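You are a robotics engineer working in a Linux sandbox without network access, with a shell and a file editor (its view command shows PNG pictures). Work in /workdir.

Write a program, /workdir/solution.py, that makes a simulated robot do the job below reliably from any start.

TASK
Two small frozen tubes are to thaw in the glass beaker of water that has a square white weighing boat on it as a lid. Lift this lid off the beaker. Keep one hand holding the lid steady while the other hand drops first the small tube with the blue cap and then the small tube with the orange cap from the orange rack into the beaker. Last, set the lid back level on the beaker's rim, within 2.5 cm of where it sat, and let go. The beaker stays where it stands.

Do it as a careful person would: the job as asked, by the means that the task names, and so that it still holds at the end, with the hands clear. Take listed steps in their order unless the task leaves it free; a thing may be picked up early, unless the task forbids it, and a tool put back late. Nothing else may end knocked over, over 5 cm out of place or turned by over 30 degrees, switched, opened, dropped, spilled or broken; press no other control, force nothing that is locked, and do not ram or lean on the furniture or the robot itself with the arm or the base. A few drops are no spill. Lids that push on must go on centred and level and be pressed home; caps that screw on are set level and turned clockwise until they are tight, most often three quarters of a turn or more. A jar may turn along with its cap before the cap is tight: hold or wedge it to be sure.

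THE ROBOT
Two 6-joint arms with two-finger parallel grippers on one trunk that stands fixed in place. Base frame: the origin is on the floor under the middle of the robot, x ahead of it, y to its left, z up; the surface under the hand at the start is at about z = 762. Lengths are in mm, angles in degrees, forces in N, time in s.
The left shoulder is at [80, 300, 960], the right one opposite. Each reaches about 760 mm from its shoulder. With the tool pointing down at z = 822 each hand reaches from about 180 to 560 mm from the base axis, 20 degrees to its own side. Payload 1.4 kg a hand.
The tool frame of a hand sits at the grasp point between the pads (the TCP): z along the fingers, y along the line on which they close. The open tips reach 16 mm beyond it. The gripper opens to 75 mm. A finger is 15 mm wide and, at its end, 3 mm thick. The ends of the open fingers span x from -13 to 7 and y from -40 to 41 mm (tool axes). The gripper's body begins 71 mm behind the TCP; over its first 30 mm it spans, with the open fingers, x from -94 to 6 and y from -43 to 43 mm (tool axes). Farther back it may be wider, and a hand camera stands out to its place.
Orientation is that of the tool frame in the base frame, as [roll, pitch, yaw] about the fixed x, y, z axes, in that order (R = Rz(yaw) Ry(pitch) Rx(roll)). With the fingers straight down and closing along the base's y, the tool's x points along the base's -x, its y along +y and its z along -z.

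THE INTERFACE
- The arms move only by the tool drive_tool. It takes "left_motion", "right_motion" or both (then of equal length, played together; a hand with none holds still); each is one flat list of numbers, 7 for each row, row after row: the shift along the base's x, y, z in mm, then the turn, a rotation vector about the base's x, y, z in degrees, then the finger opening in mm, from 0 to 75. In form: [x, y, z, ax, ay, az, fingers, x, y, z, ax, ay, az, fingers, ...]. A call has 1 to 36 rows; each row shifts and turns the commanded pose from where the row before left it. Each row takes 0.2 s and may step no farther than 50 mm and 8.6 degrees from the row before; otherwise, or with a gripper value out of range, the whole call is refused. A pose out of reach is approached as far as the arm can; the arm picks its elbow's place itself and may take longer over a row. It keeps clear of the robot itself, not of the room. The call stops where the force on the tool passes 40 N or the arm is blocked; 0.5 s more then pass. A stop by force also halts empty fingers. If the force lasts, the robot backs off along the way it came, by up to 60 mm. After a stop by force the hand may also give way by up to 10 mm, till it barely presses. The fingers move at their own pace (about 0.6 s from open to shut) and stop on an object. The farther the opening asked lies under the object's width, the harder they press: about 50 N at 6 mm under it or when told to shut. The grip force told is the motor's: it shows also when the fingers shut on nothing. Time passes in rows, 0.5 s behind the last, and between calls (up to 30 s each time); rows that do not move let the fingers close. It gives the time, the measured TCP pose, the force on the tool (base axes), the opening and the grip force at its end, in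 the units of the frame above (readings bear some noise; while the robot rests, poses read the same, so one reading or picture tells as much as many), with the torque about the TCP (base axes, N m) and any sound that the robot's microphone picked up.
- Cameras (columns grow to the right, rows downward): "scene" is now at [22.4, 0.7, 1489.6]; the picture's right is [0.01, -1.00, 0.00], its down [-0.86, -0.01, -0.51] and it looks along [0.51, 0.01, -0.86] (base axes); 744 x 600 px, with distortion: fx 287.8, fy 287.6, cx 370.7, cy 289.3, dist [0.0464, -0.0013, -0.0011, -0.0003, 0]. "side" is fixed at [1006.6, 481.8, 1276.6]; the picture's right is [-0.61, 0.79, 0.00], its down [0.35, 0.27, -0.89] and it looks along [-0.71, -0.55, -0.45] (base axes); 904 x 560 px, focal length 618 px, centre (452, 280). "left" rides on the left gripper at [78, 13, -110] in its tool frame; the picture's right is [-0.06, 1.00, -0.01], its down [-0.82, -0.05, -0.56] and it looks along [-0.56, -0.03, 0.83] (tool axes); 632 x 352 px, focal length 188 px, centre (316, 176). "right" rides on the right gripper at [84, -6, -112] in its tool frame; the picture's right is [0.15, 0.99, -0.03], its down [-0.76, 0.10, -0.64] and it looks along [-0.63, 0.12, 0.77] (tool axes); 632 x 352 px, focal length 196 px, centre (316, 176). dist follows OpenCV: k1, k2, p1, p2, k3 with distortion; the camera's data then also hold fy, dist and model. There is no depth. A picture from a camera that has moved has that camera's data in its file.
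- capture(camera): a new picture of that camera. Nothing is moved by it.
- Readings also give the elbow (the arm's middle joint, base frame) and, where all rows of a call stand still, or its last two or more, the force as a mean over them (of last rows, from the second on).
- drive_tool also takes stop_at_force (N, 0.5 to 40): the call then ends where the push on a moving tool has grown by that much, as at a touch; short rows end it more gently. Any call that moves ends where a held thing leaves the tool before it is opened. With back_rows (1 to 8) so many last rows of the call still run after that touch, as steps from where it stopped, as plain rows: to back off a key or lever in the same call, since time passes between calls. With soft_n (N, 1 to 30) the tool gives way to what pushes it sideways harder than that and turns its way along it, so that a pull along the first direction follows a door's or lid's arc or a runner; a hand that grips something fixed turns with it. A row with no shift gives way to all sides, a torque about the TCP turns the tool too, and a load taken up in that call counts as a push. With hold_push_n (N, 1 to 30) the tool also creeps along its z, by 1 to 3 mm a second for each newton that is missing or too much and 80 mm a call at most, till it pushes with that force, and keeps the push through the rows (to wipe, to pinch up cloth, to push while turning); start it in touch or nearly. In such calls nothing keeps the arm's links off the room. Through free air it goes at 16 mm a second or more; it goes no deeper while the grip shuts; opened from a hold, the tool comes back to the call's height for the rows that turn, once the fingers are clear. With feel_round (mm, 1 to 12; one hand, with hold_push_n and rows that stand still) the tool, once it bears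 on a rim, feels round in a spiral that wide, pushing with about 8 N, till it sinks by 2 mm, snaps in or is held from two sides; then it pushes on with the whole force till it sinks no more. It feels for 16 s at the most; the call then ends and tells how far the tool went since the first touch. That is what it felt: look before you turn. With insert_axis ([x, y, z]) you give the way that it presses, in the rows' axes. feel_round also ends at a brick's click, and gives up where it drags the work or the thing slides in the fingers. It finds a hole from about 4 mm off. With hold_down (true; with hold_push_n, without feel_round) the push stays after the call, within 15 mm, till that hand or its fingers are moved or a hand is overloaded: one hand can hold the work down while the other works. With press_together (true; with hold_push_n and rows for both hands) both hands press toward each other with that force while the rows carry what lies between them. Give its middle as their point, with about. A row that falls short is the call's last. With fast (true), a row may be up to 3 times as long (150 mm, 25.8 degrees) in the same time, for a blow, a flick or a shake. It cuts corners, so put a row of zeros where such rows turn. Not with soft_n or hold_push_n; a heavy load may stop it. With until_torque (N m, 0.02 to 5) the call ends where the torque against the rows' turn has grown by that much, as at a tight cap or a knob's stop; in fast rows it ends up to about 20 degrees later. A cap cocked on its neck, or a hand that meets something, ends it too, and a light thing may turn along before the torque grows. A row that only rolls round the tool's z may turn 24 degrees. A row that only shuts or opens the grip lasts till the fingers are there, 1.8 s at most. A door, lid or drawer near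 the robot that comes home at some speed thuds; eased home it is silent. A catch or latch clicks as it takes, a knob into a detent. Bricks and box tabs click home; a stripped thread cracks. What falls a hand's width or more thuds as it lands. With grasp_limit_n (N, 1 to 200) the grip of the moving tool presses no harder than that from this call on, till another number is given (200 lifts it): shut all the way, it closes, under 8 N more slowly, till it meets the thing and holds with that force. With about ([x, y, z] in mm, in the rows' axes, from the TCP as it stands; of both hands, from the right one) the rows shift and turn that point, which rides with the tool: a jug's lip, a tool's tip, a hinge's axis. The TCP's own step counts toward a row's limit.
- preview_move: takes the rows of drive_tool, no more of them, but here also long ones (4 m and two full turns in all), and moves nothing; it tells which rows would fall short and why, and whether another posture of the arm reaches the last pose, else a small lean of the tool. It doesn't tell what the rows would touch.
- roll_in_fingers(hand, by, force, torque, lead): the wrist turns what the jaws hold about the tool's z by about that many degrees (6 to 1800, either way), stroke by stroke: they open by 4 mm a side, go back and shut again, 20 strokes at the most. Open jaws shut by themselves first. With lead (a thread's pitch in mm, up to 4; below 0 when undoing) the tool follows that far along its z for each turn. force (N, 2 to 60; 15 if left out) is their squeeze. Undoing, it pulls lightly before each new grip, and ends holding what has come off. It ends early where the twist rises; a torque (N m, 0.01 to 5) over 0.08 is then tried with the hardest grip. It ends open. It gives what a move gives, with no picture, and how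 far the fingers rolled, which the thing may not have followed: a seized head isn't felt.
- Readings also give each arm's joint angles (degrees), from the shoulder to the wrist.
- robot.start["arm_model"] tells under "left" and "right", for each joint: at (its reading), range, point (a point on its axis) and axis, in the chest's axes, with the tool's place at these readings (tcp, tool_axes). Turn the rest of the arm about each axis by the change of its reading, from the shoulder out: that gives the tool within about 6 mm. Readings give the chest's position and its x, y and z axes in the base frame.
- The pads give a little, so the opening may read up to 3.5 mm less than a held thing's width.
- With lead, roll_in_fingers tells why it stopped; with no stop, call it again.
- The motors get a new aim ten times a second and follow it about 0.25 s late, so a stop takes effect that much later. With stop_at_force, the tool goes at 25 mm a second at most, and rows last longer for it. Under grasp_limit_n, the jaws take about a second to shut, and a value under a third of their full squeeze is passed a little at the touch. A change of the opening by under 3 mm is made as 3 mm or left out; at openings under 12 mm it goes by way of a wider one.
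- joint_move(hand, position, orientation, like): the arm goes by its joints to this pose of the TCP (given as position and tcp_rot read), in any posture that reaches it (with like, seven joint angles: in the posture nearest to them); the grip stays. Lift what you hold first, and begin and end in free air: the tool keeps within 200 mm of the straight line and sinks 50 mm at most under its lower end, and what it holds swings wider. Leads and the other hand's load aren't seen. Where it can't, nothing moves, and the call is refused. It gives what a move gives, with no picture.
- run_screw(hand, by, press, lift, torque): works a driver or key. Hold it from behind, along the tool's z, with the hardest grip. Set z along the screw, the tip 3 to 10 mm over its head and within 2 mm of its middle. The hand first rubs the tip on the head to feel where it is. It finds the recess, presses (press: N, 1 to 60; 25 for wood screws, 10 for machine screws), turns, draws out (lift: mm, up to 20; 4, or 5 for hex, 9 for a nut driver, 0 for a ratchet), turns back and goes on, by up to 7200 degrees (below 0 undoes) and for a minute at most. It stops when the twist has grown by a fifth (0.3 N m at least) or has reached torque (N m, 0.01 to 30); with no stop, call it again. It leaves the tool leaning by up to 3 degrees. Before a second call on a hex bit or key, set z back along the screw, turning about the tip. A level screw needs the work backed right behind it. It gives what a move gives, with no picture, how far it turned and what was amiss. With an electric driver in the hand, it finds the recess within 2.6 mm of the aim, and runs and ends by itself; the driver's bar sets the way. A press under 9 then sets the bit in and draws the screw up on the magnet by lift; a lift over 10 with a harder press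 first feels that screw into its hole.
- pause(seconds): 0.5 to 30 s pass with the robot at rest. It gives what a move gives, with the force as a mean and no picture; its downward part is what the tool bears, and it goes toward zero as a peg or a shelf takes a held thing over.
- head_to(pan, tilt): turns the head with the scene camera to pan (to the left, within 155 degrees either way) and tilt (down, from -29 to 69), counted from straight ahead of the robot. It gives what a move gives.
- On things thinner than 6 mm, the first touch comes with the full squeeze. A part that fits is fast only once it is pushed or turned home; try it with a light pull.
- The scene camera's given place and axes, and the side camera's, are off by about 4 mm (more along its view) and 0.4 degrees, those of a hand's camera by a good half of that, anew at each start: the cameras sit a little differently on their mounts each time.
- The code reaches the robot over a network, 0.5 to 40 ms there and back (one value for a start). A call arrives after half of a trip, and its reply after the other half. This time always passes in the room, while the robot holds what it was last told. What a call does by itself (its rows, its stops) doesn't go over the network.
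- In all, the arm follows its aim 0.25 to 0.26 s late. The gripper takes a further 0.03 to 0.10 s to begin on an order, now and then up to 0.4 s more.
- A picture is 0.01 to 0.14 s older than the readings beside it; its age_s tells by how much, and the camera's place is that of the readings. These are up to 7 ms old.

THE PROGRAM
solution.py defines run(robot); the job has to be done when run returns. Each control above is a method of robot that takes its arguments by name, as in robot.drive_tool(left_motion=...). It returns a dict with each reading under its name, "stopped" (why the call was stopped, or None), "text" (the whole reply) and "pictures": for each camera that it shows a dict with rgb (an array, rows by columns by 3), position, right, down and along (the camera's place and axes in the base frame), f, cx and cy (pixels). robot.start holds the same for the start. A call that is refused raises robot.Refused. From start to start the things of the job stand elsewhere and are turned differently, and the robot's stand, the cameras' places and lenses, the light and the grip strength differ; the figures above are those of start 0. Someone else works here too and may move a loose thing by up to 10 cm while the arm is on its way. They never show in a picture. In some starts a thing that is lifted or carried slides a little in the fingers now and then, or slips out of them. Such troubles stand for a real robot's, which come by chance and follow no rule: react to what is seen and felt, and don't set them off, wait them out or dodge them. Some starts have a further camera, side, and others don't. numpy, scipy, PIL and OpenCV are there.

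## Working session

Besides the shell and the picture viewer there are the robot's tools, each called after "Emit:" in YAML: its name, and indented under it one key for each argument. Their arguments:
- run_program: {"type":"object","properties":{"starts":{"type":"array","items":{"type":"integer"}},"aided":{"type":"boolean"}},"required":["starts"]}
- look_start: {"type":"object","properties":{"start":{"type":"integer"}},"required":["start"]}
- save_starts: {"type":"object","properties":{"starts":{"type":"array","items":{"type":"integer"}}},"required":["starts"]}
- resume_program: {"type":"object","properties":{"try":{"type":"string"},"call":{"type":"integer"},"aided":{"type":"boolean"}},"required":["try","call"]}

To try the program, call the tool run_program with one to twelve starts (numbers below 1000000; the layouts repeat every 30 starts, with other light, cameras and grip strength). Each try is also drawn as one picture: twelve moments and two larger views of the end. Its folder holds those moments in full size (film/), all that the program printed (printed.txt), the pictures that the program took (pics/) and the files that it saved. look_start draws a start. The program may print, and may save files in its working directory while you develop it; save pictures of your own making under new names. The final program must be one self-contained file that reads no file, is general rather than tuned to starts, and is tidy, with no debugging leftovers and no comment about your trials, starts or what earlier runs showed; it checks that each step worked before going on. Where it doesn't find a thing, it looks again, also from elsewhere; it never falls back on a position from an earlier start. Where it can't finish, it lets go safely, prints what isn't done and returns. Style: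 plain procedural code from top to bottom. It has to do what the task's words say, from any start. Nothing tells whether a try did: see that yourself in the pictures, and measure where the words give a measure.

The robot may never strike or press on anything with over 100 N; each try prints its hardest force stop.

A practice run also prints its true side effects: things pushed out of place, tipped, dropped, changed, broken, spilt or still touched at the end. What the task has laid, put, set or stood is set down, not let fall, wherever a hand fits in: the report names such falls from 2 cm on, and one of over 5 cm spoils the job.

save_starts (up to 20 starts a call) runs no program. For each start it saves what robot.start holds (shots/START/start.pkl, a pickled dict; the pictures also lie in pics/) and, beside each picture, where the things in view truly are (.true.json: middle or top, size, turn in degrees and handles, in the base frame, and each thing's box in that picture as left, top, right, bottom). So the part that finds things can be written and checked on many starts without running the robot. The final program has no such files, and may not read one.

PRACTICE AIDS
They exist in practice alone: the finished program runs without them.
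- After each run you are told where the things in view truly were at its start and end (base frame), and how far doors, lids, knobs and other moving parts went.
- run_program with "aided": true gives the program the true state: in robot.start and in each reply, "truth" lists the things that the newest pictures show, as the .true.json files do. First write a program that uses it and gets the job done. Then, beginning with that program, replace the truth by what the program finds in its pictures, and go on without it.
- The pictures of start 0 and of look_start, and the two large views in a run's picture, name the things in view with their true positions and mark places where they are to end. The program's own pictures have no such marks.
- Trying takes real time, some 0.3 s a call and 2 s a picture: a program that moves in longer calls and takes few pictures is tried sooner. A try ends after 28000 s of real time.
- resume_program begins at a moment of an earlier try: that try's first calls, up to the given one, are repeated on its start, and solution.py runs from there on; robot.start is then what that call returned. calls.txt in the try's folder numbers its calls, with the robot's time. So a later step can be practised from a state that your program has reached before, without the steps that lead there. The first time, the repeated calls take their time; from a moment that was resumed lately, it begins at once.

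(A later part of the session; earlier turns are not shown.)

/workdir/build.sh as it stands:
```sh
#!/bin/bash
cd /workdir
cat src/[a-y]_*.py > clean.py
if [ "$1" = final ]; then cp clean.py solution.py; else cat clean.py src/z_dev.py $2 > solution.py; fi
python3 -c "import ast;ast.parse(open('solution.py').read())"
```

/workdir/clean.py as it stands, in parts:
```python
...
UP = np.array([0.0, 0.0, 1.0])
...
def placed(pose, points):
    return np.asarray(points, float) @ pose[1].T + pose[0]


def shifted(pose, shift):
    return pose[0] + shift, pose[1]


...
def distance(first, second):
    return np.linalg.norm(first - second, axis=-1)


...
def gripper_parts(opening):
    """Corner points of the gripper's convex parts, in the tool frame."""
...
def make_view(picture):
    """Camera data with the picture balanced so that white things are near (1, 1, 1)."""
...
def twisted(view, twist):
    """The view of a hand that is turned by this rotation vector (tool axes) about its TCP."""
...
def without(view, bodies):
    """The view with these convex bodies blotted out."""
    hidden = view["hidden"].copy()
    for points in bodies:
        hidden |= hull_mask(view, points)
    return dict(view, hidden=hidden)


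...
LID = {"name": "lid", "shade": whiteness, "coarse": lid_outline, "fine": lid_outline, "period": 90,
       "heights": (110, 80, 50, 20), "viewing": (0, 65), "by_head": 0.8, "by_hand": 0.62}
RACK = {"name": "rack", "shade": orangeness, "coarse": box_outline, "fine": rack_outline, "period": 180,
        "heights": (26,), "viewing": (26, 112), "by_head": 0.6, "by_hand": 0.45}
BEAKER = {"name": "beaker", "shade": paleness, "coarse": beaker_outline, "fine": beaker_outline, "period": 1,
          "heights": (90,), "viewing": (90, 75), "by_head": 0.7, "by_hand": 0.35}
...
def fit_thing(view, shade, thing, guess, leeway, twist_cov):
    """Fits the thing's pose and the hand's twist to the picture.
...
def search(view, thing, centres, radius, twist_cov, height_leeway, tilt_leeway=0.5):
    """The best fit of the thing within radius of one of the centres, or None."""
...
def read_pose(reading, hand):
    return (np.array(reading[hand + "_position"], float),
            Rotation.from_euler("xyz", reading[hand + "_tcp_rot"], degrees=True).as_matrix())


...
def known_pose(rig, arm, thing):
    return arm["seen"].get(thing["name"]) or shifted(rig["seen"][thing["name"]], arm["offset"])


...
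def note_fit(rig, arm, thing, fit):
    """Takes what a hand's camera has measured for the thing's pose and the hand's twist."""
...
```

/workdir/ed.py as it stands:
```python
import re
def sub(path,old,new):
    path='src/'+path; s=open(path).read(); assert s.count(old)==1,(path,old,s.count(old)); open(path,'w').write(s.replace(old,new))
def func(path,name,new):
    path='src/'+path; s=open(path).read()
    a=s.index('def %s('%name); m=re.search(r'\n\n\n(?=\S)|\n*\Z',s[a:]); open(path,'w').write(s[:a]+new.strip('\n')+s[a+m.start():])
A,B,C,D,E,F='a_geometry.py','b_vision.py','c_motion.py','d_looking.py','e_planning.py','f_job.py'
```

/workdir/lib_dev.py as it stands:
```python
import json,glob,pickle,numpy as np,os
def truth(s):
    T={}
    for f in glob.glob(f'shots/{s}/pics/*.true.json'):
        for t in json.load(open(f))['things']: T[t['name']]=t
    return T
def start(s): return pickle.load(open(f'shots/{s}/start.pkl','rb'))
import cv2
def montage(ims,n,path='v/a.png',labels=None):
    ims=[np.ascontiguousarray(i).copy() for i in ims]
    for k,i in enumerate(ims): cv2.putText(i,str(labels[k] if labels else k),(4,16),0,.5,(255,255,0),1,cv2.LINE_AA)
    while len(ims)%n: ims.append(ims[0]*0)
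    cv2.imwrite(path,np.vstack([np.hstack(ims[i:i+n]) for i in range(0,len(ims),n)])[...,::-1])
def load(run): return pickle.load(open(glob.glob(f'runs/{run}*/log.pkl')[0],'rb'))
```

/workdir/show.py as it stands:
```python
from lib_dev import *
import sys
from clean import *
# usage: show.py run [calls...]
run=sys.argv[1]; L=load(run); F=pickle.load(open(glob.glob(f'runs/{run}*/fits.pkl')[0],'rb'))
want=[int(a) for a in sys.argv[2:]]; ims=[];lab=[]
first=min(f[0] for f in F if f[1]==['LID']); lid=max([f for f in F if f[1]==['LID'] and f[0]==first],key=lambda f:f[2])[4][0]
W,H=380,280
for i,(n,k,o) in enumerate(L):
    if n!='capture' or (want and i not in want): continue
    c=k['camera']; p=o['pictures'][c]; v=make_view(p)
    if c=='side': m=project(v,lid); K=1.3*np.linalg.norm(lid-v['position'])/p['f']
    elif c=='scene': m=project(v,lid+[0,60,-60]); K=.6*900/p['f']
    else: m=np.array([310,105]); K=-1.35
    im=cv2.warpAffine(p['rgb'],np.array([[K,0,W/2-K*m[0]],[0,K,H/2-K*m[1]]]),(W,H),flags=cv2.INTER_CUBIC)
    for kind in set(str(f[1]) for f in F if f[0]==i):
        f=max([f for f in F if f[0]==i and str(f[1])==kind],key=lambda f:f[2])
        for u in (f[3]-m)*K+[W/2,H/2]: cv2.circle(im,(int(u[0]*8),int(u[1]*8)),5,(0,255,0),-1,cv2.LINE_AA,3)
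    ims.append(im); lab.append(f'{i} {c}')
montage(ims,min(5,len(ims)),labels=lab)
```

```bash
cd /workdir && cat > mkbench.py <<'E'
from lib_dev import *
from clean import *
out=[]
for d in sorted(glob.glob('runs/0*')):
    if not os.path.exists(d+'/fits.pkl') or d[5:8] in('002','003','004','014','010'): continue
    L=pickle.load(open(d+'/log.pkl','rb')); F=pickle.load(open(d+'/fits.pkl','rb'))
    for cam,kind,thing in (('left','RACK',RACK),('right','LID',LID)):
        calls=sorted({f[0] for f in F if f[1]==[kind] and L[f[0]][0]=='capture' and L[f[0]][1]['camera']==cam})
        if not calls: continue
        good=[max([f for f in F if f[0]==c and f[1]==[kind]],key=lambda f:f[2]) for c in calls]
        good=[f for f in good if f[2]>.6]
        if len(good)<2: continue
        c=calls[0]; o=L[c][2]; rd=[x[2] for x in L[:c] if x[0]!='capture'][-1]
        v=make_view(o['pictures'][cam]); v['tool']=read_pose(rd,cam)
        v=without(v,placed(v['tool'],gripper_parts(rd[cam+'_width']))); v['hidden']=cv2.dilate(v['hidden'],np.ones((5,5)))
        sh=thing['shade'](v['rgb']); g=good[1][4]
        fits=[fit_thing(v,sh,thing,shifted(g,np.array([x,y,0.])),(25,25,8,.5,.5,15),9*np.eye(3)) for x in(-8,0,8) for y in (-8,0,8)]
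        b=max([f for f in fits if f],key=lambda f:f['score'])
        v['rgb']=v['rgb'].astype(np.float16)
        out.append((d[5:],kind,v,b['pose'],b['score']))
pickle.dump(out,open('bench.pkl','wb'))
for kind in('RACK','LID'): print(kind,sorted(round(o[4]*100) for o in out if o[1]==kind))
E
time python3 mkbench.py
cat > t_search.py <<'E'
from lib_dev import *
from clean import *
import sys,time
B=pickle.load(open('bench.pkl','rb')); rng=np.random.default_rng(0)
for kind in sys.argv[1:]:
    thing={'RACK':RACK,'LID':LID}[kind]; res={}; t=time.time(); n=0
    for name,k,v,ref,sc in B:
        if k!=kind: continue
        v=dict(v,rgb=v['rgb'].astype(np.float32))
        for dz in (-16,-8,0,8,16):
            f=search(v,thing,[ref[0]+[*rng.uniform(-30,30,2),dz]],125,9*np.eye(3),8); n+=1
            r='none' if f is None else 'ok' if distance(f['pose'][0],ref[0])<7 else 'wrong'
            res.setdefault((dz,r),[]).append((name,f and round(distance(f['pose'][0],ref[0])),f and round(f['score']*100)))
    print(kind,{k:len(v) for k,v in sorted(res.items())},round((time.time()-t)/n,2),'s')
    print([(k[0],*x) for k,v in res.items() if k[1]=='wrong' for x in v][:14])
E
(OMP_NUM_THREADS=1 python3 t_search.py RACK & OMP_NUM_THREADS=1 python3 t_search.py LID; wait)
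```

```text
RACK [64, 65, 65, 65, 66, 67, 70, 71, 71, 72, 72, 73, 74, 76, 76, 77, 78, 78, 78, 79, 81, 81, 81, 83, 83, 83, 83, 84, 84, 84, 84, 85, 85, 85, 85, 86, 86, 86, 87, 87, 87, 87, 87, 87, 87, 87, 87, 88, 88, 88, 88, 89, 89, 89, 89, 89, 90, 91]
LID [79, 80, 82, 83, 83, 83, 84, 85, 85, 86, 86, 86, 87, 87, 87, 87, 88, 88, 89, 90, 90, 90, 90, 91, 91, 92, 92, 93, 93, 93, 93, 93, 93, 95, 96, 96, 96, 97, 97, 98, 98, 98, 98, 98, 99, 99, 99, 99, 99, 99, 99, 100, 100, 100, 100, 100, 100, 100, 100]
LID {(-16, 'none'): 1, (-16, 'ok'): 55, (-16, 'wrong'): 3, (-8, 'ok'): 56, (-8, 'wrong'): 3, (0, 'ok'): 59, (8, 'ok'): 58, (8, 'wrong'): 1, (16, 'none'): 1, (16, 'ok'): 53, (16, 'wrong'): 5} 0.16 s
[(16, '007_start38', 160, 77), (16, '008_start38', 30, 65), (16, '009_start68', 18, 62), (16, '013_start98', 139, 71), (16, '015_start128', 22, 63), (-16, '009_start68', 10, 75), (-16, '013_start98', 134, 63), (-16, '015_start128', 12, 95), (-8, '009_start68', 9, 81), (-8, '013_start98', 13, 64), (-8, '015_start128', 12, 98), (8, '013_start98', 14, 66)]
RACK {(-16, 'none'): 4, (-16, 'ok'): 50, (-16, 'wrong'): 4, (-8, 'ok'): 55, (-8, 'wrong'): 3, (0, 'ok'): 56, (0, 'wrong'): 2, (8, 'ok'): 58, (16, 'ok'): 58} 0.3 s
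[(0, '005_start3', 15, 52), (0, '008_start303', 13, 54), (-16, '006_start19', 14, 54), (-16, '013_start101', 49, 63), (-16, '013_start104', 8, 61), (-16, '013_start92', 51, 62), (-8, '006_start19', 12, 53), (-8, '006_start7', 13, 56), (-8, '011_start63', 13, 60)]
real	0m28.779s
user	0m27.285s
sys	0m1.349s
```

```bash
cd /workdir && sed -i 's/f=search(v,thing,\[ref\[0\]+\[\*rng.uniform(-30,30,2),dz\]\],125/c=ref[0]+[*rng.uniform(-30,30,2),dz]; f=search(v,thing,[c+h*UP for h in (0,-11,11)],125/' t_search.py && (OMP_NUM_THREADS=1 python3 t_search.py RACK & OMP_NUM_THREADS=1 python3 t_search.py LID; wait)
```

```text
LID {(-16, 'ok'): 57, (-16, 'wrong'): 2, (-8, 'ok'): 58, (-8, 'wrong'): 1, (0, 'ok'): 58, (0, 'wrong'): 1, (8, 'ok'): 58, (8, 'wrong'): 1, (16, 'ok'): 59} 0.45 s
[(-16, '009_start68', 9, 83), (-16, '015_start128', 12, 99), (8, '013_start98', 14, 66), (-8, '015_start128', 12, 98), (0, '015_start128', 12, 96)]
RACK {(-16, 'ok'): 57, (-16, 'wrong'): 1, (-8, 'ok'): 58, (0, 'ok'): 58, (8, 'ok'): 58, (16, 'ok'): 58} 0.89 s
[(-16, '011_start63', 13, 61)]
```

```bash
cd /workdir && python3 - <<'E'
from ed import *
func(D,'measure','''
def measure(rig, arm, thing, view):
    """Finds a standing thing in a hand's view. Gives its pose, and the view as the hand is truly turned."""
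    centres = [known_pose(rig, arm, thing)[0] + rise * UP for rise in (0, -11, 11)]
    if thing is BEAKER:
        fit = search(view, thing, centres[:1], 35, 0.02 * np.eye(3), 1.5)
    elif thing is LID and "lid" in rig["touched"]:
        fit = search(view, thing, centres[:1], 70, arm["twist_cov"], 15, 10)
    else:
        fit = search(view, thing, centres, 125, arm["twist_cov"], 8)
    return note_fit(rig, arm, thing, fit), twisted(view, fit["twist"])
''')
E
cat inj.sh inject.py
```

```text
#!/bin/bash
# usage: inj.sh "{layout:[(hand,nth loaded drive,share)],...}"
cd /workdir; python3 - "$1" <<'P'
import sys; from lib_dev import *
plan={tuple(truth(s)['salt beaker']['centre'][:2]+truth(s)['frozen buffer tube']['centre'][:2]):v for s,v in eval(sys.argv[1]).items()}
open('v/inj.py','w').write(open('inject.py').read().replace('__PLAN__',repr(plan)))
P
./build.sh dev v/inj.py

# dev only: open the fingers part way through one carrying move
PLAN=__PLAN__
_drive=drive; _transfer=transfer_tube
def transfer_tube(rig,colour):
    _G['colour']=colour; return _transfer(rig,colour)
def drive(rig,arm,aims):
    key=_G.setdefault('key',min(PLAN,key=lambda k:distance(np.array(k,float),np.r_[rig['seen']['beaker'][0][:2],rig['seen']['rack'][0][:2]]))) if 'beaker' in rig['seen'] else None
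    if key and arm['load']:
        what='lid' if arm['name']=='right' else _G['colour']
        n=_G[what]=_G.get(what,0)+1
        for thing,nth,share in PLAN[key]:
            if thing==what and nth==n:
                k=max(int((len(aims)-2)*share),1); rows=[]; last=arm['aim']
                for j,aim in enumerate((aims+aims[-1:]*4)[:k+3]):
                    shift,spin=aim[0]-last[0],turn_of(aim[1]@last[1].T); c=int(max(np.linalg.norm(shift)/48,np.linalg.norm(spin)/8.3))+1
                    rows+=[[*shift/c,*spin/c,(20 if what!='lid' else 30) if j>=k-1 else 0]]*c; last=aim
                rows+=[[0]*6+[rows[-1][6]]]*2
                for r in (rows,[[0]*7]*3): rig['reading']=rig['robot'].drive_tool(grasp_limit_n=SQUEEZE,**{arm['name']+'_motion':np.ravel(r).tolist()})
                arm['aim']=last; arm['last_held']=placed(hand_pose(rig,arm),arm['load'][0])
                _say('INJECT',what,hand_pose(rig,arm)[0],finger_gap(rig,arm)); raise Setback('injected drop')
    return _drive(rig,arm,aims)
def _plan(rig,kind):
    drive.__name__
    key=_G.setdefault('key',min(PLAN,key=lambda k:distance(np.array(k,float),np.r_[rig['seen']['beaker'][0][:2],rig['seen']['rack'][0][:2]])))
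    for p in PLAN[key]:
        if p[0]==kind and p not in _G.setdefault('used',[]): _G['used'].append(p); _say('INJECT',p); return np.array([p[1],p[2],0.])
def _shift(rig,names,d):
    if d is None: return
    for seen in (rig['seen'],rig['holder']['seen'],rig['dropper']['seen']):
        for n in names:
            if n in seen: seen[n]=shifted(seen[n],d)
def _hook(name,before):
    fn=globals()[name]
    def w(rig,*a): before(rig,*a); return fn(rig,*a)
    globals()[name]=w
def _far(rig):
    d=_plan(rig,'far')
    if d is not None: rig['holder']['low'][2]+=d[0]; rig['dropper']['low'][2]+=d[1]
_hook('take_lid',_far)
_hook('take_lid',lambda rig:_shift(rig,['lid','beaker'],_plan(rig,'lid early')))
_hook('plan_tube_grasp',lambda rig,*a:None)
_hook('take_tube',lambda rig,c:_shift(rig,['rack'],_plan(rig,'rack early '+c)))
_hook('drop_tube',lambda rig,c:_shift(rig,['beaker'],_plan(rig,'beaker '+c)))
_hook('put_lid_back',lambda rig:_shift(rig,['beaker'],_plan(rig,'beaker last')))
_find=find
def find(rig,arm,thing):
    pose,view=_find(rig,arm,thing); d=_plan(rig,thing['name']+' late')
    if d is None: return pose,view
    _shift(rig,['rack'] if thing is RACK else ['lid','beaker'],d)
    return shifted(pose,d),dict(view,position=view['position']+d)
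```

```bash
cd /workdir && ./inj.sh "{19:[('blue',2,.45)],4:[('lid',2,.9)],10:[('lid',3,.25)],12:[('lid',1,.9)],15:[('lid',2,.4)],2:[('far',22,12)]}" && echo ok
```

```text
ok
```

Emit:
run_program:
  starts: [79,154,160,162,165,152]
  aided: true

```text
start 79: the program ran to its end; ended at 240 s after 113 calls; force stops 0; side effects: none; picture: runs/016_start79/film.png
truly, at the start (base frame, mm): weighing boat middle [634.0, -141.0, 850.0], turned -101.0 degrees; frozen buffer tube middle [537.0, 183.0, 774.0], turned 142.0 degrees; salt beaker middle [634.0, -141.0, 795.0], turned -101.0 degrees; master mix tube middle [567.0, 146.0, 774.0], turned -21.0 degrees; cell suspension tube cap middle [422.0, 306.0, 798.0], turned -34.0 degrees; library tube cap middle [389.0, 341.0, 798.0], turned -28.0 degrees; water blank tube cap middle [507.0, 221.0, 798.0], turned -76.0 degrees; dna tube cap middle [356.0, 375.0, 798.0], turned -72.0 degrees; cell suspension tube middle [422.0, 306.0, 774.0], turned -34.0 degrees; library tube middle [389.0, 341.0, 774.0], turned -28.0 degrees; frozen buffer tube cap middle [537.0, 183.0, 798.0], turned 142.0 degrees; water blank tube middle [507.0, 221.0, 774.0], turned -76.0 degrees; dna tube middle [356.0, 375.0, 774.0], turned -72.0 degrees; digest tube cap middle [457.0, 338.0, 798.0], turned -70.0 degrees; fresh tube cap middle [424.0, 373.0, 798.0], turned -64.0 degrees; sample rack middle [415.0, 348.0, 763.0], turned -47.0 degrees
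truly, at the end (base frame, mm): weighing boat middle [633.0, -141.0, 850.0], turned -101.0 degrees; frozen buffer tube middle [529.0, 148.0, 756.0], turned 47.0 degrees; salt beaker middle [634.0, -141.0, 795.0], turned -101.0 degrees; master mix tube middle [566.0, 147.0, 774.0], turned -22.0 degrees; dna tube cap middle [356.0, 375.0, 798.0], turned -72.0 degrees; library tube cap middle [389.0, 341.0, 798.0], turned -28.0 degrees; bead tube cap middle [391.0, 408.0, 798.0], turned -58.0 degrees; dna tube middle [356.0, 375.0, 774.0], turned -72.0 degrees; fresh tube cap middle [424.0, 373.0, 798.0], turned -64.0 degrees; cell suspension tube cap middle [422.0, 306.0, 798.0], turned -34.0 degrees; library tube middle [389.0, 341.0, 774.0], turned -28.0 degrees; bead tube middle [391.0, 408.0, 774.0], turned -58.0 degrees; digest tube cap middle [457.0, 338.0, 798.0], turned -70.0 degrees; fresh tube middle [424.0, 373.0, 774.0], turned -64.0 degrees; sample rack middle [415.0, 348.0, 763.0], turned -47.0 degrees; cell suspension tube middle [422.0, 306.0, 774.0], turned -34.0 degrees
Setback: injected drop
Setback: the left hand got no good hold
Setback: the tube lies where the hand cannot take it
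Setback: the tube lies where the hand cannot take it
Setback: the tube lies where the hand cannot take it
Setback: the tube lies where the hand cannot take it
Setback: the tube lies where the hand cannot take it
Setback: the tube lies where the hand cannot take it
Setback: the left hand got no good hold
Setback: the tube lies where the hand cannot take it
Not done: the tube with the blue cap is not in the beaker; the tube with the orange cap is not in the beaker

start 154: the program ran to its end; ended at 178 s after 103 calls; force stops 0; side effects: none; picture: runs/016_start154/film.png
truly, at the start (base frame, mm): weighing boat middle [522.0, -160.0, 864.0], turned -145.0 degrees; frozen buffer tube middle [547.0, 92.0, 788.0], turned -68.0 degrees; salt beaker middle [522.0, -160.0, 809.0], turned -145.0 degrees; master mix tube middle [532.0, 46.0, 788.0], turned -28.0 degrees; library tube cap middle [568.0, 311.0, 812.0], turned -73.0 degrees; cell suspension tube cap middle [567.0, 263.0, 812.0], turned -79.0 degrees; dna tube cap middle [570.0, 359.0, 812.0], turned -117.0 degrees; library tube middle [568.0, 311.0, 788.0], turned -73.0 degrees; cell suspension tube middle [567.0, 263.0, 788.0], turned -79.0 degrees; dna tube middle [570.0, 359.0, 788.0], turned -117.0 degrees; sample rack middle [592.0, 298.0, 777.0], turned -92.0 degrees; fresh tube cap middle [616.0, 310.0, 812.0], turned -109.0 degrees; small tip box lid middle [626.0, -308.0, 823.0], turned to -0.0 degrees (shut 0.0, open 115.0); digest tube cap middle [614.0, 262.0, 812.0], turned -115.0 degrees; bead tube cap middle [618.0, 357.0, 812.0], turned -103.0 degrees; fresh tube middle [616.0, 310.0, 788.0], turned -109.0 degrees
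truly, at the end (base frame, mm): weighing boat middle [520.0, -159.0, 864.0], turned -102.0 degrees; frozen buffer tube middle [519.0, -162.0, 774.0], turned -172.0 degrees; salt beaker middle [522.0, -160.0, 809.0], turned -145.0 degrees; master mix tube middle [523.0, -164.0, 783.0], turned -101.0 degrees; dna tube cap middle [570.0, 359.0, 812.0], turned -117.0 degrees; library tube cap middle [568.0, 311.0, 812.0], turned -73.0 degrees; cell suspension tube cap middle [567.0, 263.0, 812.0], turned -79.0 degrees; dna tube middle [570.0, 359.0, 788.0], turned -117.0 degrees; library tube middle [568.0, 311.0, 788.0], turned -73.0 degrees; cell suspension tube middle [567.0, 263.0, 788.0], turned -79.0 degrees; small tip box lid middle [626.0, -308.0, 823.0], turned to -0.0 degrees (shut 0.0, open 115.0); frozen buffer tube cap middle [516.0, -138.0, 774.0], turned -172.0 degrees; bead tube cap middle [618.0, 357.0, 812.0], turned -103.0 degrees; fresh tube cap middle [616.0, 310.0, 812.0], turned -109.0 degrees; sample rack middle [592.0, 298.0, 777.0], turned -92.0 degrees; digest tube cap middle [614.0, 262.0, 812.0], turned -115.0 degrees
truly, parts that move: small tip box lid turns from 0 (shut) to 115 (open) degrees: -0 at the start, -0 to -0 on the way, -0 at the end; top tube drawer slides from 0 (shut) to 440 (open) mm: 0 at the start, 0 to 0 on the way, 0 at the end; medium tip box lid turns from 0 (shut) to 115 (open) degrees: 105.1 at the start, 105.1 to 105.1 on the way, 105.1 at the end
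Setback: injected drop
Done: both tubes are in the beaker, and the lid is back on it.

start 160: the program ran to its end; ended at 178 s after 102 calls; force stops 0; side effects: none; picture: runs/016_start160/film.png
truly, at the start (base frame, mm): weighing boat middle [484.0, -199.0, 867.0], turned -73.0 degrees; frozen buffer tube middle [536.0, 205.0, 790.0], turned -16.0 degrees; salt beaker middle [484.0, -199.0, 812.0], turned -73.0 degrees; master mix tube middle [544.0, 157.0, 790.0], turned -132.0 degrees; water blank tube cap middle [528.0, 252.0, 815.0], turned -105.0 degrees; cell suspension tube cap middle [524.0, 384.0, 815.0], turned -70.0 degrees; water blank tube middle [528.0, 252.0, 790.0], turned -105.0 degrees; cell suspension tube middle [524.0, 384.0, 790.0], turned -70.0 degrees; frozen buffer tube cap middle [536.0, 205.0, 815.0], turned -16.0 degrees; library tube cap middle [518.0, 431.0, 815.0], turned -64.0 degrees; primer tube cap middle [575.0, 260.0, 815.0], turned -91.0 degrees; library tube middle [518.0, 431.0, 790.0], turned -64.0 degrees; primer tube middle [575.0, 260.0, 790.0], turned -91.0 degrees; digest tube cap middle [572.0, 390.0, 815.0], turned -106.0 degrees; master mix tube cap middle [544.0, 157.0, 815.0], turned -132.0 degrees; light balance tube cap middle [584.0, 213.0, 815.0], turned -97.0 degrees
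truly, at the end (base frame, mm): weighing boat middle [490.0, -200.0, 867.0], turned -44.0 degrees; frozen buffer tube middle [495.0, -201.0, 776.0], turned 28.0 degrees; salt beaker middle [483.0, -201.0, 812.0], turned -73.0 degrees; master mix tube middle [473.0, -207.0, 776.0], turned 13.0 degrees; cell suspension tube cap middle [524.0, 384.0, 815.0], turned -70.0 degrees; library tube cap middle [518.0, 431.0, 815.0], turned -64.0 degrees; water blank tube cap middle [527.0, 252.0, 815.0], turned -105.0 degrees; dna tube cap middle [511.0, 479.0, 815.0], turned -108.0 degrees; cell suspension tube middle [524.0, 384.0, 790.0], turned -70.0 degrees; library tube middle [518.0, 431.0, 790.0], turned -64.0 degrees; master mix tube cap middle [469.0, -183.0, 777.0], turned 13.0 degrees; water blank tube middle [527.0, 252.0, 790.0], turned -105.0 degrees; dna tube middle [511.0, 479.0, 790.0], turned -108.0 degrees; digest tube cap middle [572.0, 390.0, 815.0], turned -106.0 degrees; frozen buffer tube cap middle [483.0, -179.0, 777.0], turned 28.0 degrees; fresh tube cap middle [565.0, 437.0, 815.0], turned -100.0 degrees
truly, parts that move: small tip box lid turns from 0 (shut) to 115 (open) degrees: -0 at the start, -0 to -0 on the way, -0 at the end; top tube drawer slides from 0 (shut) to 440 (open) mm: 0 at the start, 0 to 0 on the way, 0 at the end
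Setback: injected drop
Setback: the right hand stays 8 mm from where it should go
Done: both tubes are in the beaker, and the lid is back on it.

start 162: the program ran to its end; ended at 151 s after 85 calls; force stops 0; side effects: none; picture: runs/016_start162/film.png
truly, at the start (base frame, mm): weighing boat middle [525.0, -90.0, 857.0], turned -172.0 degrees; frozen buffer tube middle [531.0, 106.0, 781.0], turned 31.0 degrees; salt beaker middle [525.0, -90.0, 802.0], turned -172.0 degrees; master mix tube middle [563.0, 70.0, 781.0], turned 141.0 degrees; library tube cap middle [395.0, 271.0, 805.0], turned -27.0 degrees; dna tube cap middle [362.0, 306.0, 805.0], turned -71.0 degrees; fresh tube cap middle [430.0, 304.0, 805.0], turned -63.0 degrees; bead tube cap middle [397.0, 339.0, 805.0], turned -57.0 degrees; cell suspension tube cap middle [428.0, 236.0, 805.0], turned -33.0 degrees; digest tube cap middle [463.0, 269.0, 805.0], turned -69.0 degrees; library tube middle [395.0, 271.0, 781.0], turned -27.0 degrees; dna tube middle [362.0, 306.0, 781.0], turned -71.0 degrees; fresh tube middle [430.0, 304.0, 781.0], turned -63.0 degrees; bead tube middle [397.0, 339.0, 781.0], turned -57.0 degrees; sample rack middle [421.0, 279.0, 770.0], turned -46.0 degrees; cell suspension tube middle [428.0, 236.0, 781.0], turned -33.0 degrees
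truly, at the end (base frame, mm): weighing boat middle [525.0, -91.0, 857.0], turned -174.0 degrees; frozen buffer tube middle [526.0, -90.0, 767.0], turned 30.0 degrees; salt beaker middle [524.0, -88.0, 802.0], turned -172.0 degrees; master mix tube middle [518.0, -96.0, 772.0], turned 139.0 degrees; dna tube cap middle [362.0, 306.0, 805.0], turned -71.0 degrees; bead tube cap middle [397.0, 339.0, 805.0], turned -57.0 degrees; library tube cap middle [395.0, 271.0, 805.0], turned -27.0 degrees; dna tube middle [362.0, 306.0, 781.0], turned -71.0 degrees; fresh tube cap middle [430.0, 304.0, 805.0], turned -63.0 degrees; bead tube middle [397.0, 339.0, 781.0], turned -57.0 degrees; library tube middle [395.0, 271.0, 781.0], turned -27.0 degrees; cell suspension tube cap middle [428.0, 236.0, 805.0], turned -33.0 degrees; fresh tube middle [430.0, 304.0, 781.0], turned -63.0 degrees; digest tube cap middle [463.0, 269.0, 805.0], turned -69.0 degrees; sample rack middle [421.0, 279.0, 770.0], turned -46.0 degrees; used tip pot middle [405.0, 514.0, 807.0], turned -52.0 degrees
Setback: injected drop
Done: both tubes are in the beaker, and the lid is back on it.

start 165: the program ran to its end; ended at 225 s after 108 calls; force stops 0; side effects: boat s1 tipped; boat s1 was dropped, not set down; picture: runs/016_start165/film.png
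truly, at the start (base frame, mm): weighing boat middle [514.0, -49.0, 852.0], turned -138.0 degrees; frozen buffer tube middle [433.0, 267.0, 776.0], turned 115.0 degrees; salt beaker middle [514.0, -49.0, 797.0], turned -138.0 degrees; master mix tube middle [476.0, 245.0, 776.0], turned 8.0 degrees; water blank tube cap middle [390.0, 288.0, 800.0], turned -51.0 degrees; frozen buffer tube cap middle [433.0, 267.0, 800.0], turned 115.0 degrees; cell suspension tube cap middle [310.0, 372.0, 800.0], turned -22.0 degrees; water blank tube middle [390.0, 288.0, 776.0], turned -51.0 degrees; primer tube cap middle [411.0, 331.0, 800.0], turned -37.0 degrees; library tube cap middle [271.0, 400.0, 800.0], turned -16.0 degrees; master mix tube cap middle [476.0, 245.0, 800.0], turned 8.0 degrees; light balance tube cap middle [454.0, 310.0, 800.0], turned -43.0 degrees; cell suspension tube middle [310.0, 372.0, 776.0], turned -22.0 degrees; primer tube middle [411.0, 331.0, 776.0], turned -37.0 degrees; digest tube cap middle [338.0, 411.0, 800.0], turned -58.0 degrees; library tube middle [271.0, 400.0, 776.0], turned -16.0 degrees
truly, at the end (base frame, mm): weighing boat middle [726.0, -217.0, 762.0], turned -154.0 degrees; frozen buffer tube middle [433.0, 267.0, 776.0], turned 115.0 degrees; salt beaker middle [514.0, -49.0, 797.0], turned -138.0 degrees; master mix tube middle [476.0, 245.0, 776.0], turned 8.0 degrees; cell suspension tube cap middle [310.0, 372.0, 800.0], turned -22.0 degrees; library tube cap middle [271.0, 400.0, 800.0], turned -16.0 degrees; digest tube cap middle [338.0, 411.0, 800.0], turned -58.0 degrees; fresh tube cap middle [299.0, 439.0, 800.0], turned -52.0 degrees; dna tube cap middle [232.0, 427.0, 800.0], turned -60.0 degrees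; cell suspension tube middle [310.0, 372.0, 776.0], turned -22.0 degrees; water blank tube cap middle [390.0, 288.0, 800.0], turned -51.0 degrees; bead tube cap middle [259.0, 466.0, 800.0], turned -46.0 degrees; primer tube cap middle [411.0, 331.0, 800.0], turned -37.0 degrees; library tube middle [271.0, 400.0, 776.0], turned -16.0 degrees; digest tube middle [338.0, 411.0, 776.0], turned -58.0 degrees; sample rack middle [294.0, 412.0, 765.0], turned -35.0 degrees
truly, parts that move: top tube drawer slides from 0 (shut) to 440 (open) mm: 0 at the start, 0 to 0 on the way, 0 at the end
Setback: injected drop
Setback: the lid is no longer where it was
Setback: the right hand stays 17 mm from where it should go
Setback: the right hand stays 12 mm from where it should go
Setback: the right hand stays 21 mm from where it should go
Setback: the right hand stays 13 mm from where it should go
Setback: the right hand stays 19 mm from where it should go
Setback: the lid is no longer where it was
Setback: the lid is no longer where it was
Setback: the lid is no longer where it was
Not done: the tube with the blue cap is not in the beaker; the tube with the orange cap is not in the beaker; the lid is not back on the beaker

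start 152: the program ran to its end; ended at 123 s after 72 calls; force stops 0; side effects: none; picture: runs/016_start152/film.png
truly, at the start (base frame, mm): weighing boat middle [488.0, -144.0, 860.0], turned -133.0 degrees; frozen buffer tube middle [612.0, 179.0, 784.0], turned 7.0 degrees; salt beaker middle [488.0, -144.0, 805.0], turned -133.0 degrees; master mix tube middle [601.0, 132.0, 784.0], turned 150.0 degrees; cell suspension tube cap middle [620.0, 351.0, 808.0], turned -78.0 degrees; cell suspension tube middle [620.0, 351.0, 784.0], turned -78.0 degrees; water blank tube cap middle [624.0, 225.0, 808.0], turned -129.0 degrees; library tube cap middle [621.0, 399.0, 808.0], turned -72.0 degrees; frozen buffer tube cap middle [612.0, 179.0, 808.0], turned 7.0 degrees; water blank tube middle [624.0, 225.0, 784.0], turned -129.0 degrees; library tube middle [621.0, 399.0, 784.0], turned -72.0 degrees; medium tip box middle [643.0, -361.0, 782.0], turned -97.0 degrees; small tip box lid middle [647.0, -207.0, 818.0], turned to -0.0 degrees (shut 0.0, open 115.0); master mix tube cap middle [601.0, 132.0, 808.0], turned 150.0 degrees; sample rack middle [644.0, 386.0, 773.0], turned -91.0 degrees; digest tube cap middle [668.0, 350.0, 808.0], turned -114.0 degrees
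truly, at the end (base frame, mm): weighing boat middle [490.0, -142.0, 860.0], turned -133.0 degrees; frozen buffer tube middle [491.0, -143.0, 769.0], turned 50.0 degrees; salt beaker middle [488.0, -144.0, 805.0], turned -133.0 degrees; master mix tube middle [485.0, -154.0, 775.0], turned -154.0 degrees; master mix tube cap middle [477.0, -131.0, 782.0], turned -154.0 degrees; frozen buffer tube cap middle [472.0, -128.0, 770.0], turned 50.0 degrees; cell suspension tube cap middle [620.0, 351.0, 808.0], turned -78.0 degrees; library tube cap middle [621.0, 399.0, 808.0], turned -72.0 degrees; large pipette tip middle [611.0, -458.0, 798.0], turned -4.0 degrees; dna tube cap middle [622.0, 447.0, 808.0], turned -116.0 degrees; cell suspension tube middle [620.0, 351.0, 784.0], turned -78.0 degrees; library tube middle [621.0, 399.0, 784.0], turned -72.0 degrees; water blank tube cap middle [623.0, 225.0, 808.0], turned -129.0 degrees; dna tube middle [622.0, 447.0, 784.0], turned -116.0 degrees; medium tip box middle [643.0, -361.0, 782.0], turned -97.0 degrees; large pipette tip middle [634.0, -484.0, 798.0], turned -4.0 degrees
truly, parts that move: small tip box lid turns from 0 (shut) to 115 (open) degrees: -0 at the start, -0 to -0 on the way, -0 at the end; medium tip box lid turns from 0 (shut) to 115 (open) degrees: 105.1 at the start, 105.1 to 105.1 on the way, 105.1 at the end; top tube drawer slides from 0 (shut) to 440 (open) mm: 0 at the start, 0 to 0 on the way, 0 at the end; large tip box lid turns from 0 (shut) to 115 (open) degrees: 105.2 at the start, 105.2 to 105.2 on the way, 105.2 at the end
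Done: both tubes are in the beaker, and the lid is back on it.
```

```bash
cd /workdir && sed -n 18,48p runs/016_start165/dev.txt | cut -c1-170; echo; grep -n -A22 INJECT runs/016_start79/dev.txt | cut -c1-170; python3 show.py 016_start165 23 25 27 31 33 35 37 >/dev/null
```

```text
[20] SETBACK injected drop []
[21] move right 40.7 to [294.5 -349.9 1012. ] p 15 err [-1. -0.5 0.1] w 0.0
[22] survey lid [598.2 -164.7 782. ] y28 t0 [30, 24, 20, 14, 45, 25, 14, 16, 85, 34, 38, 32, 100, 39, 99, 99]
[23] move right 45.8 to [565.9 -182.7 900.5] p 20 err [1.2 -1.5 -0.6] w 0.0
[24] fingers right (75.0,) 75.1 0.0
[25] seen right lid [613.3 -178.9 754.3] y32 t5 91 tw [-0.7 0. 0.9] [91, 44, 42, 33]
[26] move right 53.4 to [564.1 -210.9 791.1] p 27 err [-0. -0.4 -0.6] w 33.5
[28] move right 55.0 to [564.1 -210.9 791.1] p 27 err [2. -0.2 2.1] w 33.5
[28] SETBACK the lid is no longer where it was []
[29] move right 60.6 to [559.6 -190.6 915.5] p 17 err [-0.1 0.3 -1.8] w 33.5
[30] fingers right (75.0,) 75.1 0.1
[31] seen right lid [656. -246.4 757.6] y31 t2 93 tw [-0.7 0.1 0.9] [93, 22, 33]
[32] move right 64.2 to [601.2 -251.3 915.5] p 25 err [-1.2 -0.7 -3.4] w 75.1
[33] seen right lid [655.9 -249.4 755.6] y32 t4 92 tw [-0.7 0.1 0.9] [92, 65, 37, 91]
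[34] move right 69.9 to [607.9 -278. 796.5] p 24 err [0.2 1. -1.8] w 33.5
[35] seen right lid [650.9 -245. 759.5] y31 t0 76 tw [0.4 -0. 0.8] [76, 77, 34, 76, 76]
[36] move right 72.2 to [610.4 -268.7 779.3] p 24 err [-0.9 0.2 -1.5] w 33.5
[37] seen right lid [649.7 -245.4 761.6] y31 t0 78 tw [0.6 0.2 0.8] [78, 78, 77, 74, 77]
[38] move right 74.3 to [616.5 -264.5 761.1] p 24 err [10. 0.4 14.4] w 33.5
[39] move right 76.2 to [616.5 -264.5 761.1] p 24 err [10.2 1.7 13.1] w 33.7
[40] move right 78.2 to [616.5 -264.5 761.1] p 24 err [10.5 1.8 12.9] w 33.7
[40] SETBACK the right hand stays 17 mm from where it should go []
[41] move right 83.3 to [609.8 -249.1 885.5] p 25 err [-5.2 -1.4 -12.6] w 33.5
[42] fingers right (75.0,) 75.1 0.0
[43] seen right lid [663.2 -246.8 756.5] y31 t4 92 tw [0.6 0.2 0.8] [92, 43, 45, 65]
[44] move right 90.3 to [615.1 -275.3 797.4] p 24 err [-4.6 0.5 -9. ] w 32.9
[45] move right 91.9 to [615.1 -275.3 797.4] p 24 err [-1.6 -0.8 -3.4] w 32.9
[46] seen right lid [657.6 -243. 758.4] y31 t0 79 tw [1.1 0. 0.7] [79, 79, 49, 28, 78]
[47] move right 94.2 to [617.1 -266.6 778.2] p 24 err [-4.6 -1.7 -6.1] w 32.9
[48] move right 96.0 to [617.1 -266.6 778.2] p 24 err [-1. 0.2 -3.1] w 32.9
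[49] seen right lid [658.7 -239.3 760.9] y30 t0 75 tw [1.3 0.1 0.6] [75, 77, 76, 76, 75]

31:[33] INJECT blue [523.2 86.3 916.3] 0.0
32-[33] SETBACK injected drop []
33-[34] move left 60.0 to [524.6 196.9 904.8] p 15 err [-0.2 -1.6 0.4] w 0.0
34-[35] fingers left (75.0,) 74.7 0.0
35-[36] seen left rack [561.9 188.9 778. ] y126 t0 66 tw [0.6 -1.6 -0.2] [66, 32, 41, 40, 65, 32, 40, 23, 66, 31, 40, 39]
36-[36] caps [(60, 24, 0, 0), (60, -24, 0, 0), (12, -24, 8, 0), (-36, 24, 0, 40), (-36, -24, 0, 6)]
37-[37] move left 66.2 to [294.9 350. 1012. ] p 15 err [-0.9 0.1 1.7] w 74.7
38-[38] lying blue (array([523.3, 123.4, 784.5]), -42)
39-[38] lying blue (array([541.8, 127.9, 758.5]), -42)
40-[39] move left 72.7 to [489.1 154.2 883.5] p 15 err [-0.1 -0.1 1. ] w 74.7
41-[40] lying blue (array([542.2, 126.2, 758.5]), -42)
42-[41] move left 77.8 to [520.1 136. 814.4] p 47 err [-0.9 1.8 -1.4] w 23.6
43-[42] lying blue (array([540.6, 129.7, 758.5]), -42)
44-[43] move left 79.9 to [518.5 139.6 789.4] p 47 err [-1.9 -0.5 1. ] w 23.6
45-[44] move left 82.3 to [518.5 139.6 770.4] p 47 err [-0.8 -0.1 2.5] w 23.6
46-[45] fingers left (0.0,) 0.0 0.1
47-[46] fingers left (24.0,) 24.0 0.1
48-[46] SETBACK the left hand got no good hold []
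49-[47] move left 90.4 to [522.9 197.6 920. ] p 15 err [0.1 0.5 0.5] w 24.0
50-[48] fingers left (75.0,) 74.7 0.1
51-[49] seen left rack [561.7 188.3 778.5] y126 t0 62 tw [0.4 -1.6 -0.2] [62, 29, 39, 32, 61, 29, 39, 31, 62, 27, 37, 34]
52-[49] caps [(60, 24, 0, 0), (60, -24, 0, 0), (12, -24, 5, 0), (-36, 24, 0, 39), (-36, -24, 0, 6)]
53-[50] move left 96.5 to [294.9 350. 1012. ] p 15 err [0. 0.5 1.9] w 74.7
```

View /workdir/runs/016_start165/film.png

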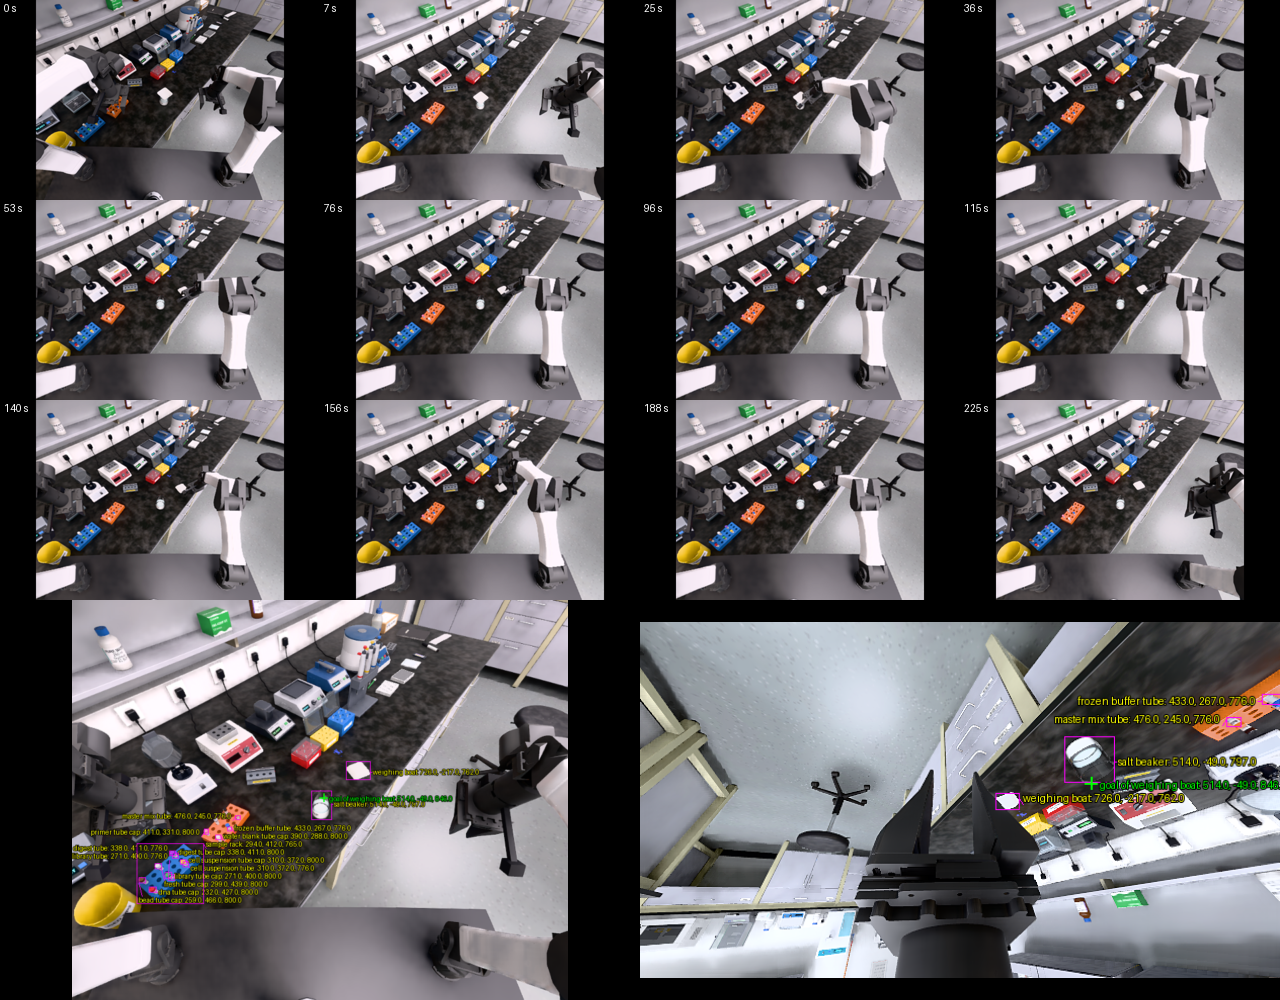

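```bash
cd /workdir && for r in 016_start154 016_start160 016_start162 009_start6{0,5,7,8}; do echo $r; grep -E "seen right lid|INJECT|SETBACK" runs/$r/dev.txt | sed 's/seen right lid//; s/ tw.*//' | tr '\n' ';' | cut -c1-900; echo; done; grep -B8 -A8 "stays 8" runs/016_start160/dev.txt | cut -c1-150
```

```text
016_start154
[8]  [527.7 -152.3 877.7] y35 t0 92;[10]  [524.8 -158.2 882.6] y36 t1 87;[12]  [524.7 -160.2 883.4] y36 t0 94;[14]  [524.7 -159.8 883.1] y36 t0 87;[19] INJECT lid [397.2 -309.9 913.4] 0.0;[19] SETBACK injected drop [];[24]  [408.6 -294. 791.7] y61 t4 100;[26]  [401.1 -301.8 787.4] y61 t4 94;[28]  [400.9 -300.2 786.4] y61 t4 100;[36]  [400.3 -298.5 786. ] y62 t4 96;[102]  [527.1 -161.1 875.5] y79 t4 100;

016_start160
[8]  [484.2 -197. 883.2] y17 t0 82;[10]  [483. -204.8 878. ] y17 t0 85;[12]  [483.2 -202.9 877.9] y17 t0 91;[15]  [483.7 -202.2 877.8] y18 t0 89;[61] INJECT lid [520.8 -283.9 906.2] 0.0;[61] SETBACK injected drop [];[66]  [525.1 -322.9 796.3] y30 t1 100;[68]  [522.2 -323.5 798.3] y30 t1 88;[70]  [521.2 -323.7 796.9] y30 t1 93;[72]  [521. -325.1 795.4] y30 t1 92;[85] SETBACK the right hand stays 8 mm from where it should go [];[101]  [486.2 -199.3 885.7] y46 t2 92;

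016_start162
[8]  [523.3 -83.4 868.6] y9 t0 92;[10]  [523.2 -86.1 867. ] y9 t0 93;[13]  [522.7 -83.6 866.4] y9 t0 94;[15]  [522.8 -83.3 866. ] y9 t0 89;[18] INJECT lid [527.1 -122. 897.5] 0.0;[18] SETBACK injected drop [];[23]  [520.1 -80.9 869.1] y6 t1 92;[25]  [520.6 -81.3 866.8] y7 t0 93;[27]  [520.9 -79. 865.8] y7 t0 99;[30]  [520.8 -78.7 866.3] y7 t0 87;[84]  [522.7 -87.7 866. ] y7 t0 100;

009_start60
[8]  [517.8 -226.1 868.7] y52 t0 89;[10]  [518.6 -223.6 865.1] y52 t0 83;[12]  [520.1 -219.8 865.6] y52 t1 78;[14]  [520.4 -219.9 865.3] y52 t0 94;[32] INJECT left [531.6 41.6 936.3];[35] SETBACK the left hand lost what it held [];[90]  [518.8 -221.6 869.4] y53 t2 98;

009_start65
[8]  [514.2 83.1 869.2] y60 t0 100;[10]  [513.9 82.1 869.6] y60 t0 96;[12]  [514.5 82. 869.7] y60 t0 98;[15]  [514.3 82.3 869.8] y60 t0 93;[19] INJECT right [512.5 -105.2 902.5];[22] SETBACK the right hand lost what it held [];[27]  [548.2 -73.7 778.4] y47 t1 100;[29]  [544.9 -73.4 777.6] y47 t0 100;[31]  [545.4 -73.1 777.3] y47 t0 100;[33]  [546.2 -73. 777.4] y47 t0 98;[85]  [515.9 82.4 870.3] y61 t2 100;

009_start67
[8]  [465.6 -180.3 866.6] y48 t0 90;[10]  [469.6 -177.5 866.9] y49 t0 93;[12]  [469.7 -176.1 866.8] y49 t0 89;[14]  [470. -176.1 867.1] y49 t0 89;[28] INJECT left [627.1 75.9 843. ];[31] SETBACK the left hand lost what it held [];[43] SETBACK stopped in row 1 (left hand): the force on the tool passed its limit at 40 N (the readings are from after the stop); the commanded pose is now the measured one [];[100]  [468.5 -180.4 867.8] y48 t2 97;

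009_start68
[8]  [672.3 -1.6 877.4] y76 t0 79;[10]  [670.6 -5.5 876.9] y77 t1 87;[12]  [670.5 -6. 876.9] y77 t0 82;[14]  [670.2 -5.4 876.5] y77 t0 85;[16] INJECT right [657.3 -43.1 902.5];[19] SETBACK the right hand lost what it held [];[24]  [672.5 -8.6 878.2] y79 t2 86;[26]  [667.6 -9.8 876.7] y79 t0 91;[28]  [668.1 -9.7 876. ] y79 t0 83;[31]  [667.2 -9.5 876.7] y79 t0 76;[85]  [679. -6.8 877.4] y78 t2 100;

[79] held [483. -198.9 901. ] y46 t1 [2.2 31.3 22.9] [86, 58, 75, 37, 18, 28, 4]
[79] seen right beaker [484.4 -199. 858.3] y-18 t0 64 tw [1.2 3.8 2.5] [86, 58, 75, 37, 18, 28, 4, 64]
[80] move right 146.8 to [457. -229.1 896.7] p 24 err [1. 0.6 0.2] w 2.1
[81] held [485.6 -202. 887.8] y46 t0 [1.4 31.7 23.3] [91, 83, 82, 27, 33, 18, 14]
[82] move right 148.6 to [456.1 -228.8 886.9] p 24 err [4.4 0.9 6.8] w 2.1
[83] move right 150.4 to [456.1 -228.8 886.9] p 24 err [4.6 0.9 6.5] w 2.1
[84] move right 152.1 to [456.1 -228.8 886.9] p 24 err [4.6 0.7 6.4] w 2.1
[85] move right 153.6 to [456.1 -228.8 886.9] p 24 err [4.8 0.2 6.4] w 2.1
[85] SETBACK the right hand stays 8 mm from where it should go []
[86] move right 155.3 to [457. -225.8 917.5] p 24 err [-0.4 -1.1 -1.8] w 2.1
[87] held [484. -199.9 906. ] y47 t1 [1.8 31.8 23.7] [82, 70, 77, 43, 36, 23, 18]
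[87] seen right beaker [483.8 -196.5 858.6] y-6 t0 58 tw [1.2 3.8 2.5] [82, 70, 77, 43, 36, 23, 18, 58]
[88] move right 157.4 to [457.1 -225.9 898.6] p 23 err [-3.4 -1.2 -4.8] w 2.1
[89] move right 158.9 to [457.1 -225.9 898.6] p 23 err [-0.3 0.9 0.5] w 2.1
[90] held [484.3 -198.2 889.8] y46 t1 [1.5 32.2 22.8] [93, 81, 84, 40, 35, 24, 16]
[91] move right 160.8 to [456.9 -225.7 888.3] p 22 err [-0.4 0.5 4.6] w 2.1
[92] move right 162.3 to [456.9 -225.7 888.3] p 22 err [-0. 0.7 4.7] w 2.1
```

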